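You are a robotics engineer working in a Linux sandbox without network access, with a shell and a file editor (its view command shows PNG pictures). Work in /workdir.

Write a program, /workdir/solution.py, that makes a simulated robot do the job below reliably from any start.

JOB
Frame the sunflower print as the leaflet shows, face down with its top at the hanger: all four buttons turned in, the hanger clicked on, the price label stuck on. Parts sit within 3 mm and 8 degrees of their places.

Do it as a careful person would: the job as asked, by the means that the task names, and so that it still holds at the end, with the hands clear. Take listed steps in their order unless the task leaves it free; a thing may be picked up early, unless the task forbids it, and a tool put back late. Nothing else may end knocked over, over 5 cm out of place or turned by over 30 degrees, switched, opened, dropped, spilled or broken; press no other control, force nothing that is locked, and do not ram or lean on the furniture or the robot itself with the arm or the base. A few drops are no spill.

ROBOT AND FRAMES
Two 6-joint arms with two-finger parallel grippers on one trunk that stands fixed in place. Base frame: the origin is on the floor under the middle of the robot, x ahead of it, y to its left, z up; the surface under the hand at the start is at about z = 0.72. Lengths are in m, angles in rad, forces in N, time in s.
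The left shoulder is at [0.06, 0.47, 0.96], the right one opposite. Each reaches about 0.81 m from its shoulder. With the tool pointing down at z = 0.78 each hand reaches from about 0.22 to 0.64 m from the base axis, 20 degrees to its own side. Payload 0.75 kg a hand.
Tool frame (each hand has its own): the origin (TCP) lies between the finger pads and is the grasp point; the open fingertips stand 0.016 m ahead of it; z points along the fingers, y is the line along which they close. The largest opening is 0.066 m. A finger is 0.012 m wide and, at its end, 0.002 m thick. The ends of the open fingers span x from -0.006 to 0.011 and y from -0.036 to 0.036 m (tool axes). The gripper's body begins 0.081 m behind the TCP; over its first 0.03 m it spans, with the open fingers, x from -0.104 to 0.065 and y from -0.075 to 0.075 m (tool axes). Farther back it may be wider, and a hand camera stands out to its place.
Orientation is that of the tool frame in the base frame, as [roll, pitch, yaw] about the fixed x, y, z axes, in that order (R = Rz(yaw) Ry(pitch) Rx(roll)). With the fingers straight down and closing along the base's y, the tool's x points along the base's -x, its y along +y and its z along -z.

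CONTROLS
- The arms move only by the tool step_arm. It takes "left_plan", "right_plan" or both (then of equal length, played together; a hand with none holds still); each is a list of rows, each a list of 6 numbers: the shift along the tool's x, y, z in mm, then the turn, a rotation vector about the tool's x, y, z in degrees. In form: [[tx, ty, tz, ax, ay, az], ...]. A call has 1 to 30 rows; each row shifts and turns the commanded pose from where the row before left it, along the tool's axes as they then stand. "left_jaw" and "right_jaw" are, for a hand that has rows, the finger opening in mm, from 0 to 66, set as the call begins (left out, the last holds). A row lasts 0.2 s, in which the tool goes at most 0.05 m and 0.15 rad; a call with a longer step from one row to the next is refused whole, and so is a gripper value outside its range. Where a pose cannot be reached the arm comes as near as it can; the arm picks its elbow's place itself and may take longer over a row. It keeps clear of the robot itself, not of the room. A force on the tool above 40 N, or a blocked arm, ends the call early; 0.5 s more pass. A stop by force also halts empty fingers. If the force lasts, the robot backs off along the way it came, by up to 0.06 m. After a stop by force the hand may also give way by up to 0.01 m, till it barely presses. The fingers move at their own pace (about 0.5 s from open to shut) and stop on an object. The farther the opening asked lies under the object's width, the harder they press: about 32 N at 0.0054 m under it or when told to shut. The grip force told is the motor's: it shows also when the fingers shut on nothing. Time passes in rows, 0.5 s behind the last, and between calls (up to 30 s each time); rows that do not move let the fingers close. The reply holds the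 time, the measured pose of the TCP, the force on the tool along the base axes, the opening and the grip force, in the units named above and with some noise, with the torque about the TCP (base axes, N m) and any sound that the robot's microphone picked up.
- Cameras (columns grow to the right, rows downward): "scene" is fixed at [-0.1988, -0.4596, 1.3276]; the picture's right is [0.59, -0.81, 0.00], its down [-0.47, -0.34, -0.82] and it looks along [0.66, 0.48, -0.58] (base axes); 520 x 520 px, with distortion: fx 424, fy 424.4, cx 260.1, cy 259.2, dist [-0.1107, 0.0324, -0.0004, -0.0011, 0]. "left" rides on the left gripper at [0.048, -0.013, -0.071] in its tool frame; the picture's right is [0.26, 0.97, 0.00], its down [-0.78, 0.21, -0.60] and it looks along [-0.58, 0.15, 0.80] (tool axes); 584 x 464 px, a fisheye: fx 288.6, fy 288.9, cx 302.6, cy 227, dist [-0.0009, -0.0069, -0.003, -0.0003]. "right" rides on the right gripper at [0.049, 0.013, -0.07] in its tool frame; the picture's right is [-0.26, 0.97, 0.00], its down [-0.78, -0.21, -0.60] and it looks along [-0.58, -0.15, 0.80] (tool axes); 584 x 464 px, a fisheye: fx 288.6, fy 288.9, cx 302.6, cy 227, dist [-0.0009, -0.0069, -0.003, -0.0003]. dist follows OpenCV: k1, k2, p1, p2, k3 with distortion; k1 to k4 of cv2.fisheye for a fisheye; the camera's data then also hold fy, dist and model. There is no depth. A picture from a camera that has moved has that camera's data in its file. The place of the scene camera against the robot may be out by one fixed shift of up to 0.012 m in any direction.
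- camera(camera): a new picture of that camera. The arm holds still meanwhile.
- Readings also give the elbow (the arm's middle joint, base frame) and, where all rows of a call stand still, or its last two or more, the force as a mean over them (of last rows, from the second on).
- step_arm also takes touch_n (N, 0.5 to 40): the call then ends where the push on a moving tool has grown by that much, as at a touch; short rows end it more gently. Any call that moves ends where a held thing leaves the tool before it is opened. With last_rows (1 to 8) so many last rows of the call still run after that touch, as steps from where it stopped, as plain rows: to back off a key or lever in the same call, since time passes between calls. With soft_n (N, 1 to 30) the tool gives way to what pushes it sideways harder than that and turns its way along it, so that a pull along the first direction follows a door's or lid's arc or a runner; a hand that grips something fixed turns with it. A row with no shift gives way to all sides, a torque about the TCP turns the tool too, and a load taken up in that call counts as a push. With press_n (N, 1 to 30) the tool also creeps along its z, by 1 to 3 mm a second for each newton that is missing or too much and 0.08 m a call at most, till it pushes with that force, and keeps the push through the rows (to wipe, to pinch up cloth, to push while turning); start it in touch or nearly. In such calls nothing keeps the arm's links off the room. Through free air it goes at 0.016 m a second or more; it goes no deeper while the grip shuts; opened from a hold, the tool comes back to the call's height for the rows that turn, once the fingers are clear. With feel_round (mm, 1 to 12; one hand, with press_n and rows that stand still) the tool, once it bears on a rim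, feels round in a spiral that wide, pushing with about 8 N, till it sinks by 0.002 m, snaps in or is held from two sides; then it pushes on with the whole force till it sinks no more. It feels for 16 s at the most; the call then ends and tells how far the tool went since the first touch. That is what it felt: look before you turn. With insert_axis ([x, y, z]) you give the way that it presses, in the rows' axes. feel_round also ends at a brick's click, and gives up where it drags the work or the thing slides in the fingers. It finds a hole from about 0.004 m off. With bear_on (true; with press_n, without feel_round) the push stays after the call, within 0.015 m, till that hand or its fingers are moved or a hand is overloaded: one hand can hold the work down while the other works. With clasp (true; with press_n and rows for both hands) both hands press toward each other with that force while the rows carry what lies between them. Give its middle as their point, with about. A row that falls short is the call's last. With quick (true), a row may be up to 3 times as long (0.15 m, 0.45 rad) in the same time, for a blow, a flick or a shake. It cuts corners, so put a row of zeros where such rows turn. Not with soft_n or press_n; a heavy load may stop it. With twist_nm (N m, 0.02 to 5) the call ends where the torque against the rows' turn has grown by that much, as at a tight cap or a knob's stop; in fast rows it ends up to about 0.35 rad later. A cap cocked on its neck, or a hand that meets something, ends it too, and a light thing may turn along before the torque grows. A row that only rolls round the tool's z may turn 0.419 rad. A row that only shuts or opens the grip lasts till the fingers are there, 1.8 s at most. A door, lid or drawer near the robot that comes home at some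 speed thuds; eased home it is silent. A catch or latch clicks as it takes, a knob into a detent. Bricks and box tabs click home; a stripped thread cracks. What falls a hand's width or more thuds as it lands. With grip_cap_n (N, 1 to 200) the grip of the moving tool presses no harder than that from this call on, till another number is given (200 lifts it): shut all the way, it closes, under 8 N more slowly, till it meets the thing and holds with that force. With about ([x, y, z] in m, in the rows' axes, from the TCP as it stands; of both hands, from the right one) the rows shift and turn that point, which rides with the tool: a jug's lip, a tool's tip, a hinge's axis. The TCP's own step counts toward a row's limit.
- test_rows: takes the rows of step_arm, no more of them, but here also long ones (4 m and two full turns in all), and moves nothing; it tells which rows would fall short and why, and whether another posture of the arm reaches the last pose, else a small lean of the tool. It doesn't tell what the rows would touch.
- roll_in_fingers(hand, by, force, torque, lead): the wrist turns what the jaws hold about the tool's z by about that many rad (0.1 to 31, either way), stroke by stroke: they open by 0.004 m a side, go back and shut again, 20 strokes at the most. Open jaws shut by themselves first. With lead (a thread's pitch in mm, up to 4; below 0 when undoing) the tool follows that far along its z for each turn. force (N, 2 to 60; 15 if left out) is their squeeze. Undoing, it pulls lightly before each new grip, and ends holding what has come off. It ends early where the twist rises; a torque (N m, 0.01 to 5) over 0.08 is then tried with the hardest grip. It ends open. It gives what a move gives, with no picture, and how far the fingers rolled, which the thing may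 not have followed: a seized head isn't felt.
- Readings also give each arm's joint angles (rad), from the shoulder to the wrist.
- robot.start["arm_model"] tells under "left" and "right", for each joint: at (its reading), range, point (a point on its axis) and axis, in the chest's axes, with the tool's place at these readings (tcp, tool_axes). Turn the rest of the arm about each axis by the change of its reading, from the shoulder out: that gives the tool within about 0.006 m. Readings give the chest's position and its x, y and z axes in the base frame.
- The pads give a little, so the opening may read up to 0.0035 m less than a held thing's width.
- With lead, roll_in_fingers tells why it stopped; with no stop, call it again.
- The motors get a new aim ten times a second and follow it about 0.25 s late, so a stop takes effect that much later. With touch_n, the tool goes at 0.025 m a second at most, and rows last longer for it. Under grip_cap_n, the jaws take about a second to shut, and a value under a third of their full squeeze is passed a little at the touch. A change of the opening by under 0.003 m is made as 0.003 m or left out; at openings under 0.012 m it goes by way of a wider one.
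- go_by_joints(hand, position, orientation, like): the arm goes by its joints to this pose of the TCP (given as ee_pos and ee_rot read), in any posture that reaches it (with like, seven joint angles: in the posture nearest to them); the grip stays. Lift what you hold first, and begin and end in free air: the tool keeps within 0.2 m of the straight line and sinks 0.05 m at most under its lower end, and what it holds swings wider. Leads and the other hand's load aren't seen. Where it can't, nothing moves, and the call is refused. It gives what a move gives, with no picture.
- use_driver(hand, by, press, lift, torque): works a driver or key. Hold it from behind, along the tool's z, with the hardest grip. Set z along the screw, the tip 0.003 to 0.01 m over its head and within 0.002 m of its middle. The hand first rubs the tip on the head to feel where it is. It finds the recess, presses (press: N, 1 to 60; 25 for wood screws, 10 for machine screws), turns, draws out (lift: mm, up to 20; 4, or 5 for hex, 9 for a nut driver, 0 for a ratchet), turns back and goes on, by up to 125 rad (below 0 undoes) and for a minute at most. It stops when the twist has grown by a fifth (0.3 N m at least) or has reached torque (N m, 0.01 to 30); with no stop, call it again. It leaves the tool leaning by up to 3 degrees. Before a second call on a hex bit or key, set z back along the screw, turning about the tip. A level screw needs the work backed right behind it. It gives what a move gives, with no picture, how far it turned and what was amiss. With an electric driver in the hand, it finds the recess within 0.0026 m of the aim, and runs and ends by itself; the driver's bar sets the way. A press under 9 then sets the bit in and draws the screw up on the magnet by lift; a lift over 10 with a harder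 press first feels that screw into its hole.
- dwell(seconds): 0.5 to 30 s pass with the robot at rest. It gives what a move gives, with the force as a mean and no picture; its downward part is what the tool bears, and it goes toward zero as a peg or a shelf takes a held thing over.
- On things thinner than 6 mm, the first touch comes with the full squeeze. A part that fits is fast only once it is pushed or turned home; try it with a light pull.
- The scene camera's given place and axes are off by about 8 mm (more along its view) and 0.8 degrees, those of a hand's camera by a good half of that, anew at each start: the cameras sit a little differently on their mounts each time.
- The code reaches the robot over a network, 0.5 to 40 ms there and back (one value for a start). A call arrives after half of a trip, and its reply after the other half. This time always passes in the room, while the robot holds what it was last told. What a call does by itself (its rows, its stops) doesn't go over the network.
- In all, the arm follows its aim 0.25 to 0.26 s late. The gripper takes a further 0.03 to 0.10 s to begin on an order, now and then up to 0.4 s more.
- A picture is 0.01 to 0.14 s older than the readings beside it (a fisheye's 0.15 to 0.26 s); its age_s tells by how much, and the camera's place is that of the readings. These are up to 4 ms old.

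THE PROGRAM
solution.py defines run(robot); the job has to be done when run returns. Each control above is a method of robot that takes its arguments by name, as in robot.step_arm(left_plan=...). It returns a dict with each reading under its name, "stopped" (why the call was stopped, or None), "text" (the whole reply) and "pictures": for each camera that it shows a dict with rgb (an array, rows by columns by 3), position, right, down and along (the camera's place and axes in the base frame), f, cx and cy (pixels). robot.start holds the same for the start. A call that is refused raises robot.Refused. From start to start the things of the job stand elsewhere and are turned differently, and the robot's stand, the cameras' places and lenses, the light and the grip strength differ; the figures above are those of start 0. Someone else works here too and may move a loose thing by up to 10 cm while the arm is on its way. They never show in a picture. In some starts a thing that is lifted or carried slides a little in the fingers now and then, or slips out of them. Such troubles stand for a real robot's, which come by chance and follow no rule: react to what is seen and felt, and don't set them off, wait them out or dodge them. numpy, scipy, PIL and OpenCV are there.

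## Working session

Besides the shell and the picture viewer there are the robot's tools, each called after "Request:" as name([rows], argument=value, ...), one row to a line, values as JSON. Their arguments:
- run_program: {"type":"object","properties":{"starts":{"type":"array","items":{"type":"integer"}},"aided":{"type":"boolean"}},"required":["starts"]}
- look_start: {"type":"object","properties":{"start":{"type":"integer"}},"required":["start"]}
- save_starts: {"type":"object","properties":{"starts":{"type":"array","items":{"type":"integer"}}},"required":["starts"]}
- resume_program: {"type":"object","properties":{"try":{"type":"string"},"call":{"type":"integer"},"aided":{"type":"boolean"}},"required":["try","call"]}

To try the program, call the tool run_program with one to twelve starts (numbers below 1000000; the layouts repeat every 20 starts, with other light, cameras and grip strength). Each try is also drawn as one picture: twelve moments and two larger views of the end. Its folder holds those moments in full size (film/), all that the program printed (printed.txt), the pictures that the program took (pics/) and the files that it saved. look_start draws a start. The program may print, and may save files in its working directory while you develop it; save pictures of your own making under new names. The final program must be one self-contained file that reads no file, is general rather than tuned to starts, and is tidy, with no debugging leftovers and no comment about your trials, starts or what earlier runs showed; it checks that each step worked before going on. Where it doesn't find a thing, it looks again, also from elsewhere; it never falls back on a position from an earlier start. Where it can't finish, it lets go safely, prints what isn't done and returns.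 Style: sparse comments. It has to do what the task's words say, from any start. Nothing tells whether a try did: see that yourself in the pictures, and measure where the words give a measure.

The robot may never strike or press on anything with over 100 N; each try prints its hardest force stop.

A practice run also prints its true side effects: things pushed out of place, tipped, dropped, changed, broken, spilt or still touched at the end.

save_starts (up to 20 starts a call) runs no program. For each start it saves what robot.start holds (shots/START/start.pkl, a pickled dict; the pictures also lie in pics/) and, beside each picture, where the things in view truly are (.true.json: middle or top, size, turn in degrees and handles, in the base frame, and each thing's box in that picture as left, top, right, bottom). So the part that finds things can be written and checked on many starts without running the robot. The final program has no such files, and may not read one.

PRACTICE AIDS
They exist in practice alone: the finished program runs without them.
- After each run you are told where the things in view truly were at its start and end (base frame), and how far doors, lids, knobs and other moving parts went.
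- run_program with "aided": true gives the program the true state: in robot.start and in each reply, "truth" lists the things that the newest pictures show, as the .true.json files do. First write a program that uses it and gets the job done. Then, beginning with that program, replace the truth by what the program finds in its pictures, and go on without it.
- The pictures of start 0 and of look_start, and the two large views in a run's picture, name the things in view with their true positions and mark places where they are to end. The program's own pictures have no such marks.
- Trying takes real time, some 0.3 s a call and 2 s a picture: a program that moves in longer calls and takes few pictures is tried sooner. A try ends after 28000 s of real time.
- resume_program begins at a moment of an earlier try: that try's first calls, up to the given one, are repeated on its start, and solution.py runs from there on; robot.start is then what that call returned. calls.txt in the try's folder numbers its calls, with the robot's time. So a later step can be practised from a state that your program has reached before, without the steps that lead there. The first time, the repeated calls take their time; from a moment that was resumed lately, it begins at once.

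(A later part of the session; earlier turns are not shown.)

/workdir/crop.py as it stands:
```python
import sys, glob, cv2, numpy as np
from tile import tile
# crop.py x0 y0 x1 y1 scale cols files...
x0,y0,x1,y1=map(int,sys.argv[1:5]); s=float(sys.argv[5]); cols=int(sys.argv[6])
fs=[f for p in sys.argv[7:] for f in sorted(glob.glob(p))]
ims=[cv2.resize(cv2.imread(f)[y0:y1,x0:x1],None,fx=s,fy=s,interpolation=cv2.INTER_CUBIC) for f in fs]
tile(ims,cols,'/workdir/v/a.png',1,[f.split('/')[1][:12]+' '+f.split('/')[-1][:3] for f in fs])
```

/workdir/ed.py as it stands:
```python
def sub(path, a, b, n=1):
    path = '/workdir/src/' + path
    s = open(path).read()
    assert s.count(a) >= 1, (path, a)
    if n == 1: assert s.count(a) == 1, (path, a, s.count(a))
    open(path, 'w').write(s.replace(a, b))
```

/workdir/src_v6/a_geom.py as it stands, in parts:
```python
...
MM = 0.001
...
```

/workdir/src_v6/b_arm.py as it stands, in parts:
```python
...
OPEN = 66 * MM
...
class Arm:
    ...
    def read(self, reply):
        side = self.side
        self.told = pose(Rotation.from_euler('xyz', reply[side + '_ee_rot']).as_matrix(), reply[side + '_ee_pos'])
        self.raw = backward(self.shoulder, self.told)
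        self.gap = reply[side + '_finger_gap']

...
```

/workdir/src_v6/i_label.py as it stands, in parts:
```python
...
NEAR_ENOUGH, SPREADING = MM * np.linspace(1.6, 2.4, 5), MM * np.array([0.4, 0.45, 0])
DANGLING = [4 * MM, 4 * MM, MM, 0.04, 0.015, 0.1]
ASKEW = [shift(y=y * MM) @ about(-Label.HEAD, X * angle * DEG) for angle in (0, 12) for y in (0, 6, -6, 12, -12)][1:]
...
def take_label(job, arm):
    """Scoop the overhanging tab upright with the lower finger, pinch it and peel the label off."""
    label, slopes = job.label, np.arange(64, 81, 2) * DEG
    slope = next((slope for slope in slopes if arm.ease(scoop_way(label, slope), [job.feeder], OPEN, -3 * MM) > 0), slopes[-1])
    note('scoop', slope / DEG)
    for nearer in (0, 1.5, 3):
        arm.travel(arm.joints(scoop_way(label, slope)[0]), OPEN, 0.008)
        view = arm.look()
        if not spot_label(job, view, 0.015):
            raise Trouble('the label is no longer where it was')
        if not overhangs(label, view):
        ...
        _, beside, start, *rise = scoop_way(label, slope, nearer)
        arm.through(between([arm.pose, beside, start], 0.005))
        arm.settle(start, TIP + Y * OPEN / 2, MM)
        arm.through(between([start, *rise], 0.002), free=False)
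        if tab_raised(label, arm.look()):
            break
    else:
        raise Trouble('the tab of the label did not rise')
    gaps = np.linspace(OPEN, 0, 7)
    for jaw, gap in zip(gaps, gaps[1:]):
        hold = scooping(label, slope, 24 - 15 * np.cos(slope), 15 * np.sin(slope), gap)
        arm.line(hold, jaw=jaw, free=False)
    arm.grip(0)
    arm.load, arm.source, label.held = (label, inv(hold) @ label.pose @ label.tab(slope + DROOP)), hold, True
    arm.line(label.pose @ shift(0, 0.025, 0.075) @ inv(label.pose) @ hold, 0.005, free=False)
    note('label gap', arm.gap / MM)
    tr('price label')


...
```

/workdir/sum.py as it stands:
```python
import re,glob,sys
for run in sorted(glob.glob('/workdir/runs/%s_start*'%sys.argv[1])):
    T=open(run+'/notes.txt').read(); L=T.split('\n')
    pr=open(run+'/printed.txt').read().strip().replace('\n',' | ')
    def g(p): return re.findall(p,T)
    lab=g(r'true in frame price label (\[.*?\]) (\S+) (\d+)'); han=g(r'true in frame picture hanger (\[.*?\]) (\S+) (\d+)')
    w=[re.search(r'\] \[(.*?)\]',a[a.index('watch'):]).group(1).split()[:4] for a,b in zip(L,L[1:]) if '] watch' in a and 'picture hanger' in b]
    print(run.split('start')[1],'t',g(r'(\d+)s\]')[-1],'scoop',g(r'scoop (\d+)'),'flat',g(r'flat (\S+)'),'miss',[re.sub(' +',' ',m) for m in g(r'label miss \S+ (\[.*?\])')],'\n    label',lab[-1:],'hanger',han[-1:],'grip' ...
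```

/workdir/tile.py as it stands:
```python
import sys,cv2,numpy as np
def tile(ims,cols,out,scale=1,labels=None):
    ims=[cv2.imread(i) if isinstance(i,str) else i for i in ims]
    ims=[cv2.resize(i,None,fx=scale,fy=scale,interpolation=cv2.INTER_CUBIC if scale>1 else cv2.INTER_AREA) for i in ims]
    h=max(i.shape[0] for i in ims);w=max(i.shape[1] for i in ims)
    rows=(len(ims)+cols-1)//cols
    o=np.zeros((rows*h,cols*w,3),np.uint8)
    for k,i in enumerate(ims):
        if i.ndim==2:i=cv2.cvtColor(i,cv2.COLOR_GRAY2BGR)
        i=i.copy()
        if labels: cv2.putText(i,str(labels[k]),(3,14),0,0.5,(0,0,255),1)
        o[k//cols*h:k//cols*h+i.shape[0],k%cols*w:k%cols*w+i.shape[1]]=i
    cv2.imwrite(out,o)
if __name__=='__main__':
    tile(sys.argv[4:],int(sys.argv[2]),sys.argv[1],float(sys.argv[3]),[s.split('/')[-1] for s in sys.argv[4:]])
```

Request:
resume_program(try="092_start209", call=432, aided=true)

```text
start 209: the program ran to its end; ended at 893 s after 11 calls; force stops 0; side effects: framing label is still touched; picture: runs/098_start209/film.png
truly, at the start (base frame, m): picture frame middle [0.379, -0.011, 0.728], turned -56.0 degrees; glass pane middle [0.441, 0.328, 0.802], turned -109.0 degrees; window mat middle [0.584, -0.29, 0.802], turned -83.0 degrees; sunflower print middle [0.581, 0.412, 0.802], turned -66.0 degrees; backing board middle [0.632, -0.136, 0.802], turned -102.0 degrees; price label middle [0.307, -0.269, 0.795], turned -114.0 degrees; picture hanger middle [0.283, 0.252, 0.725], turned -67.0 degrees; label feeder middle [0.349, -0.288, 0.757], turned -114.0 degrees; top turn button middle [0.337, -0.102, 0.741], turned to 0.0 degrees (shut 0.0, open 90.0); right turn button middle [0.411, -0.062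, 0.741], turned to 0.0 degrees (shut 0.0, open 90.0); left turn button middle [0.347, 0.041, 0.741], turned to 0.0 degrees (shut 0.0, open 90.0); bottom turn button middle [0.439, 0.053, 0.741], turned to 0.0 degrees (shut 0.0, open 90.0); sheet holder middle [0.583, -0.29, 0.731], turned -83.0 degrees; hanger block middle [0.34, 0.34, 0.729], turned -90.0 degrees; sheet holder middle [0.443, 0.327, 0.731], turned -109.0 degrees; sheet holder middle [0.632, -0.136, 0.731], turned -102.0 degrees
truly, at the end (base frame, m): picture frame middle [0.477, -0.005, 0.728], turned -89.0 degrees; backing board middle [0.476, -0.004, 0.733], turned -89.0 degrees; price label middle [0.315, -0.27, 0.804], turned -114.0 degrees; picture hanger middle [0.385, -0.006, 0.738], turned 91.0 degrees; label feeder middle [0.349, -0.288, 0.757], turned -114.0 degrees; top turn button middle [0.401, -0.047, 0.741], turned to 90.0 degrees (shut 0.0, open 90.0); hanger block middle [0.34, 0.34, 0.729], turned -90.0 degrees; right turn button middle [0.465, -0.056, 0.741], turned to 90.0 degrees (shut 0.0, open 90.0); sheet holder middle [0.442, 0.327, 0.731], turned -109.0 degrees; sheet holder middle [0.583, -0.29, 0.731], turned -82.0 degrees; sheet holder middle [0.617, -0.131, 0.731], turned -100.0 degrees; left turn button middle [0.488, 0.046, 0.741], turned to 90.0 degrees (shut 0.0, open 90.0); bottom turn button middle [0.553, 0.006, 0.741], turned to 90.0 degrees (shut 0.0, open 90.0); sheet holder middle [0.583, 0.413, 0.731], turned -66.0 degrees
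truly, parts that move: top turn button turns from 0 (shut) to 90 (open) degrees: 0 at the start, 0 to 90 on the way, 90 at the end; right turn button turns from 0 (shut) to 90 (open) degrees: 0 at the start, 0 to 90 on the way, 90 at the end; left turn button turns from 0 (shut) to 90 (open) degrees: 0 at the start, 0 to 90 on the way, 90 at the end; bottom turn button turns from 0 (shut) to 90 (open) degrees: 0 at the start, 0 to 90 on the way, 90 at the end
```

```bash
cd /workdir && grep -v moved runs/098_start209/notes.txt | cut -c1-200; rm -f v/a.png; python crop.py 180 100 420 340 1.5 3 'runs/098_start209/pics/*.png'
```

```text
[435 885s]   truth price label {'centre': [0.315, -0.272, 0.806], 'yaw': -115.0, 'tilt': 16, 'foot_top_z': [0.795, 0.816]}
[436 886s] 6.500
[437 886s]   truth price label {'centre': [0.318, -0.271, 0.804], 'yaw': -114.0, 'tilt': 0, 'foot_top_z': [0.795, 0.813]}
[438 888s] 3.900
[439 888s]   truth price label {'centre': [0.317, -0.271, 0.806], 'yaw': -114.0, 'tilt': 14, 'foot_top_z': [0.795, 0.817]}
[440 889s] 0.000
[441 889s]   truth price label {'centre': [0.319, -0.272, 0.806], 'yaw': -114.0, 'tilt': 0, 'foot_top_z': [0.795, 0.817]}
[442 891s] 11.200
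[443 891s]   truth price label {'centre': [0.317, -0.271, 0.805], 'yaw': -114.0, 'tilt': 1, 'foot_top_z': [0.795, 0.816]}
[444 893s] 20.000
[445 893s]   truth price label {'centre': [0.315, -0.27, 0.804], 'yaw': -114.0, 'tilt': 7, 'foot_top_z': [0.795, 0.813]}
[445 893s] dumped kept
[445 893s] dumped lags
```

View /workdir/v/a.png

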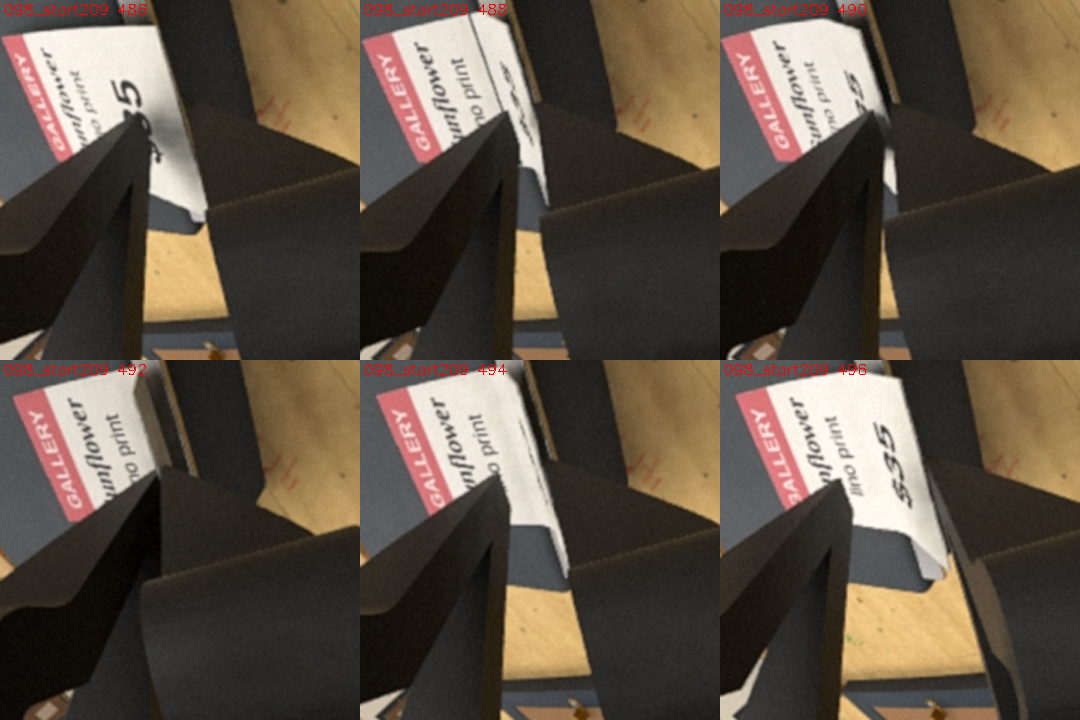

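```bash
cd /workdir && python - <<'EOF'
from ed import sub
sub('i_label.py', """    gaps = np.linspace(OPEN, 0, 7)
    for jaw, gap in zip(gaps, gaps[1:]):
""", """    for jaw, gap in zip(CLOSING, CLOSING[1:]):
""")
sub('i_label.py', """DANGLING = [""", """CLOSING = MM * np.array([66, 59, 52, 45, 38, 31, 25, 20, 15.5, 11.5, 7.5, 3.7, 0])
DANGLING = [""")
sub('i_label.py', '''    """Scoop the overhanging tab upright with the lower finger, pinch it and peel the label off."""''',
 '''    """Scoop the overhanging tab upright with the lower finger, pinch it and peel the label off.
    The fingers shut in small steps, so that the lower one keeps its place and does not ram the tab's edge."""''')
EOF
python sum.py 092 | grep -v "^     " | cut -c1-260; ./from.sh 092_start209 step19 20 22
```

```text
200 t 1121 scoop ['74'] flat ['0.756'] miss ['[-2.5449 -0.3306]', '[-1.3114 -1.7905]', '[-1.3384 -2.4976]', '[-0.514 -1.9476]'] 
    label [('[-1. -2. 15.]', '0.000', '0')] hanger [('[ -0.4 -92.   18. ]', '180.000', '0')] grip [['0.', '0.4', '1.4', '-28.3']] gaps ['21.300'] stops 1 short 0 
201 t 1001 scoop ['76'] flat ['0.748'] miss ['[-0.5694 1.0374]', '[-0.8707 -0.2902]', '[-1.2133 0.0868]'] 
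    label [('[-1.   0.1 15. ]', '0.000', '0')] hanger [('[ -0.4 -91.2  18. ]', '180.000', '0')] grip [['-0.', '1.9', '1.6', '-56.9']] gaps ['38.800', '21.300'] stops 1 short 0 
202 t 1013 scoop ['64'] flat ['0.783'] miss ['[-0.5497 -0.6272]', '[-0.5729 -0.7463]', '[ 0.095 -0.9721]'] 
    label [('[-0. -1. 15.]', '0.000', '0')] hanger [('[ -0. -92.  18.]', '180.000', '0')] grip [['-0.', '1.2', '1.2', '-38.4']] gaps ['21.200'] stops 1 short 0 
203 t 1025 scoop ['64'] flat ['0.763'] miss ['[0.3062 0.2048]', '[ 0.4029 -0.1468]', '[0.6345 0.8661]'] 
    label [('[-0.  2. 15.]', '0.000', '0')] hanger [('[ -0.4 -92.   18. ]', '180.000', '0')] grip [['0.', '2.2', '1.7', '-6.2']] gaps ['38.900', '21.100'] stops 2 short 0 
204 t 1100 scoop ['64'] flat ['0.783'] miss ['[ 1.846 -1.9822]', '[-1.2312 0.0716]', '[-1.1744 -1.123 ]', '[-0.3685 -0.311 ]'] 
    label [('[-0.  0. 15.]', '0.000', '0')] hanger [('[  0.6 -91.   18. ]', '180.000', '0')] grip [['0.', '2.1', '1.2', '-46.2']] gaps ['39.100', '21.200'] stops 1 short 0 
206 t 987 scoop ['74'] flat ['0.773'] miss ['[-0.2917 -0.9237]', '[-0.3878 -1.5736]', '[ 0.1509 -1.7838]'] 
    label [('[-1. -2. 15.]', '-1.000', '0')] hanger [('[ -1. -92.  18.]', '180.000', '0')] grip [['-0.1', '1.3', '1.', '-63.2']] gaps ['21.100'] stops 2 short 0 
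208 t 1144 scoop ['64'] flat ['0.769'] miss ['[-1.0043 -1.9355]', '[-1.8725 0.2437]', '[-1.9739 -0.0739]', '[-2.1622 0.0846]'] 
    label [('[-3.   0.2 15. ]', '1.000', '0')] hanger [('[  0.2 -91.1  18. ]', '180.000', '0')] grip [['-0.1', '2.', '1.8', '-28.3']] gaps ['38.900', '21.200'] stops 1 short 0 
209 t 1108 scoop ['64'] flat ['0.769'] miss ['[-2.983 6.1706]', '[-1.8162 -0.1696]', '[ 5.5977 -20.2366]'] 
    label [('[  1.5 -28.   43. ]', '-1.000', '33')] hanger [('[ -0.6 -92.   18. ]', '180.000', '0')] grip [['-0.', '2.3', '2.6', '-8.7']] gaps ['39.000', '21.300'] stops 2 short 0 
210 t 1149 scoop ['74'] flat ['0.754'] miss ['[ 1.9859 -0.1311]', '[-1.3194 -0.7787]', '[-0.4448 -1.7377]', '[-1.4867 -0.4435]'] 
    label [('[-2.1 -0.7 15. ]', '0.000', '0')] hanger [('[ -1.2 -91.5  18. ]', '180.000', '0')] grip [['-0.', '-0.5', '0.3', '-33.1']] gaps ['21.100'] stops 1 short 0 
211 t 1008 scoop ['64'] flat ['0.786'] miss ['[ 0.5276 -0.2453]', '[-0.1104 -0.1968]', '[ 0.5295 -0.4672]'] 
    label [('[ 1. -1. 15.]', '0.000', '0')] hanger [('[ -0.2 -92.   18. ]', '180.000', '0')] grip [['-0.1', '0.8', '1.4', '-46.1']] gaps ['21.000'] stops 2 short 0 
[419 861s] dumped step19
```

Request:
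resume_program(try="092_start209", call=419, aided=true)

```text
start 209: the program ran to its end; ended at 1017 s after 87 calls; force stops 0; side effects: none; picture: runs/099_start209/film.png
truly, at the start (base frame, m): picture frame middle [0.379, -0.011, 0.728], turned -56.0 degrees; glass pane middle [0.441, 0.328, 0.802], turned -109.0 degrees; window mat middle [0.584, -0.29, 0.802], turned -83.0 degrees; sunflower print middle [0.581, 0.412, 0.802], turned -66.0 degrees; backing board middle [0.632, -0.136, 0.802], turned -102.0 degrees; price label middle [0.307, -0.269, 0.795], turned -114.0 degrees; picture hanger middle [0.283, 0.252, 0.725], turned -67.0 degrees; label feeder middle [0.349, -0.288, 0.757], turned -114.0 degrees; top turn button middle [0.337, -0.102, 0.741], turned to 0.0 degrees (shut 0.0, open 90.0); right turn button middle [0.411, -0.062, 0.741], turned to 0.0 degrees (shut 0.0, open 90.0); left turn button middle [0.347, 0.041, 0.741], turned to 0.0 degrees (shut 0.0, open 90.0); bottom turn button middle [0.439, 0.053, 0.741], turned to 0.0 degrees (shut 0.0, open 90.0); sheet holder middle [0.583, -0.29, 0.731], turned -83.0 degrees; hanger block middle [0.34, 0.34, 0.729], turned -90.0 degrees; sheet holder middle [0.443, 0.327, 0.731], turned -109.0 degrees; sheet holder middle [0.632, -0.136, 0.731], turned -102.0 degrees
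truly, at the end (base frame, m): picture frame middle [0.477, -0.005, 0.728], turned -89.0 degrees; backing board middle [0.476, -0.004, 0.733], turned -89.0 degrees; price label middle [0.475, -0.004, 0.735], turned -89.0 degrees; picture hanger middle [0.385, -0.006, 0.738], turned 91.0 degrees; label feeder middle [0.349, -0.288, 0.757], turned -114.0 degrees; hanger block middle [0.34, 0.34, 0.729], turned -90.0 degrees; sheet holder middle [0.442, 0.327, 0.731], turned -109.0 degrees; sheet holder middle [0.583, -0.29, 0.731], turned -82.0 degrees; sheet holder middle [0.583, 0.413, 0.731], turned -66.0 degrees; top turn button middle [0.401, -0.047, 0.741], turned to 90.0 degrees (shut 0.0, open 90.0); right turn button middle [0.465, -0.055, 0.741], turned to 90.0 degrees (shut 0.0, open 90.0)
truly, parts that move: top turn button turns from 0 (shut) to 90 (open) degrees: 0 at the start, 0 to 90 on the way, 90 at the end; right turn button turns from 0 (shut) to 90 (open) degrees: 0 at the start, 0 to 90 on the way, 90 at the end; left turn button turns from 0 (shut) to 90 (open) degrees: 0 at the start, 0 to 90 on the way, 90 at the end; bottom turn button turns from 0 (shut) to 90 (open) degrees: 0 at the start, 0 to 90 on the way, 90 at the end
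```

```bash
cd /workdir && grep -v "moved\|settle\|frame 0" runs/099_start209/notes.txt | cut -c1-200
```

```text
[421 865s] label 0.864 1.000 [ 0.3124 -0.2707  0.7961] -114.311
[421 865s]   truth price label {'centre': [0.307, -0.269, 0.795], 'yaw': -114.0, 'tilt': 0, 'foot_top_z': [0.795, 0.796]}
[421 865s] scoop 64.000
[423 871s] label 0.842 1.000 [ 0.3113 -0.2696  0.7961] -114.466
[423 871s]   truth price label {'centre': [0.307, -0.269, 0.795], 'yaw': -114.0, 'tilt': 0, 'foot_top_z': [0.795, 0.796]}
[423 871s] beside [-0.4658 -0.4788 -0.4519 -0.4838]
[429 881s] flat 0.769 [ 0.0801 -0.049   0.0749  8.2831 -0.4017 -6.027 ]
[429 881s]   truth price label {'centre': [0.312, -0.272, 0.806], 'yaw': -114.0, 'tilt': 0, 'foot_top_z': [0.795, 0.817]}
[443 899s] label gap 0.300
[443 899s]   truth price label {'centre': [0.322, -0.277, 0.857], 'yaw': -114.0, 'tilt': 66, 'foot_top_z': [0.823, 0.892]}
[443 899s] dumped label_taken
[447 912s] watch [0.94 1.  ] [  0.    0.6   0.8  37.9  -4.7 -10. ] at [-4.3 11.2 70.5] frame [484.   -7.1 720.3] -90.031
[447 912s]   true in frame price label [-3.8 10.1 68. ] 0.000 48 [0.76, 0.816] [0.477, -0.005, 0.728] -89.000
[451 921s] label miss 1.000 [-0.4112 -1.6662] -0.059
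[451 921s]   true in frame price label [ 0.  2. 24.] 0.000 4 [0.735, 0.754] [0.477, -0.004, 0.728] -89.000
[451 921s] dumped label_laid
[455 926s] label miss 1.000 [-0.5788 -1.9083] -0.073
[455 926s]   true in frame price label [-0. -2. 15.] 0.000 0 [0.735, 0.735] [0.477, -0.004, 0.728] -89.000
[455 926s] dumped step20
[455 926s] best spot to press 0.068
[463 946s] dab [-2.9, -6.7, 15.4] [ 3.1499 -0.9942 -2.6678] True
[470 955s] dab [9.5, 12.9, 15.4] [ 2.6255 -1.7123 -3.0363] True
[475 962s] dab [4.9, 5.5, 15.2] [ 2.5726 -1.5257 -3.5701] True
[484 973s] dab [4.1, 4.6, 14.5] [ 3.7401 -1.3948 -2.3923] True
[490 980s] dab [5.1, 7.4, 16.1] [ 3.3179 -3.3038 -3.0636] True
[499 991s] dab [-0.5, -2.3, 16.1] [ 5.0924 -2.9873 -3.5299] True
[503 1003s] dumped step21
[505 1010s] label miss 1.000 [ 0.0609 -1.9138] -0.095
[505 1010s]   true in frame price label [-1. -2. 15.] 0.000 0 [0.735, 0.735] [0.477, -0.005, 0.728] -89.000
[506 1017s] dumped step22
[506 1017s] END
[506 1017s] dumped kept
[506 1017s] dumped lags
```

```bash
cd /workdir && cat > t71.py <<'EOF'
import re,glob,numpy as np
rows=[]
for run in sorted(glob.glob('runs/0[6-9]*_start*')):
    try: T=open(run+'/notes.txt').read()
    except: continue
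    m=[np.array(x.split(),float) for x in re.findall(r'label miss \S+ \[(.*?)\]',T)]
    t=re.findall(r'true in frame price label \[(.*?)\] \S+ (\d+)',T)
    if len(m)<3 or not t or t[-1][1]!='0': continue
    tt=np.array(t[-1][0].split(),float)[:2]
    rows.append((run[5:8],m[-3],m[-2],m[-1],tt))
for lo,hi in ((60,79),(80,90),(91,99)):
    R=[r for r in rows if lo<=int(r[0])<=hi]
    if not R: continue
    a,b,c,t=(np.array([r[k] for r in R]) for k in (1,2,3,4))
    print(lo,hi,len(R),'rel-held',(b-a).mean(0).round(2),(b-a).std(0).round(2),'final-held',(c-a).mean(0).round(2),(c-a).std(0).round(2),'true-held',(t-a).mean(0).round(2),(t-a).std(0).round(2),'true-final',(t-c).mean(0).round(2),(t-c).std(0).round(2))
EOF
python t71.py
```

```text
60 79 10 rel-held [-0.67  1.26] [1.39 2.18] final-held [-0.3   1.41] [1.37 1.98] true-held [-0.55  1.48] [1.67 2.1 ] true-final [-0.24  0.07] [0.63 0.35]
91 99 12 rel-held [-0.07 -0.58] [0.35 0.42] final-held [ 0.28 -0.2 ] [0.46 0.45] true-held [-0.06 -0.17] [0.68 0.7 ] true-final [-0.34  0.02] [0.52 0.39]
```

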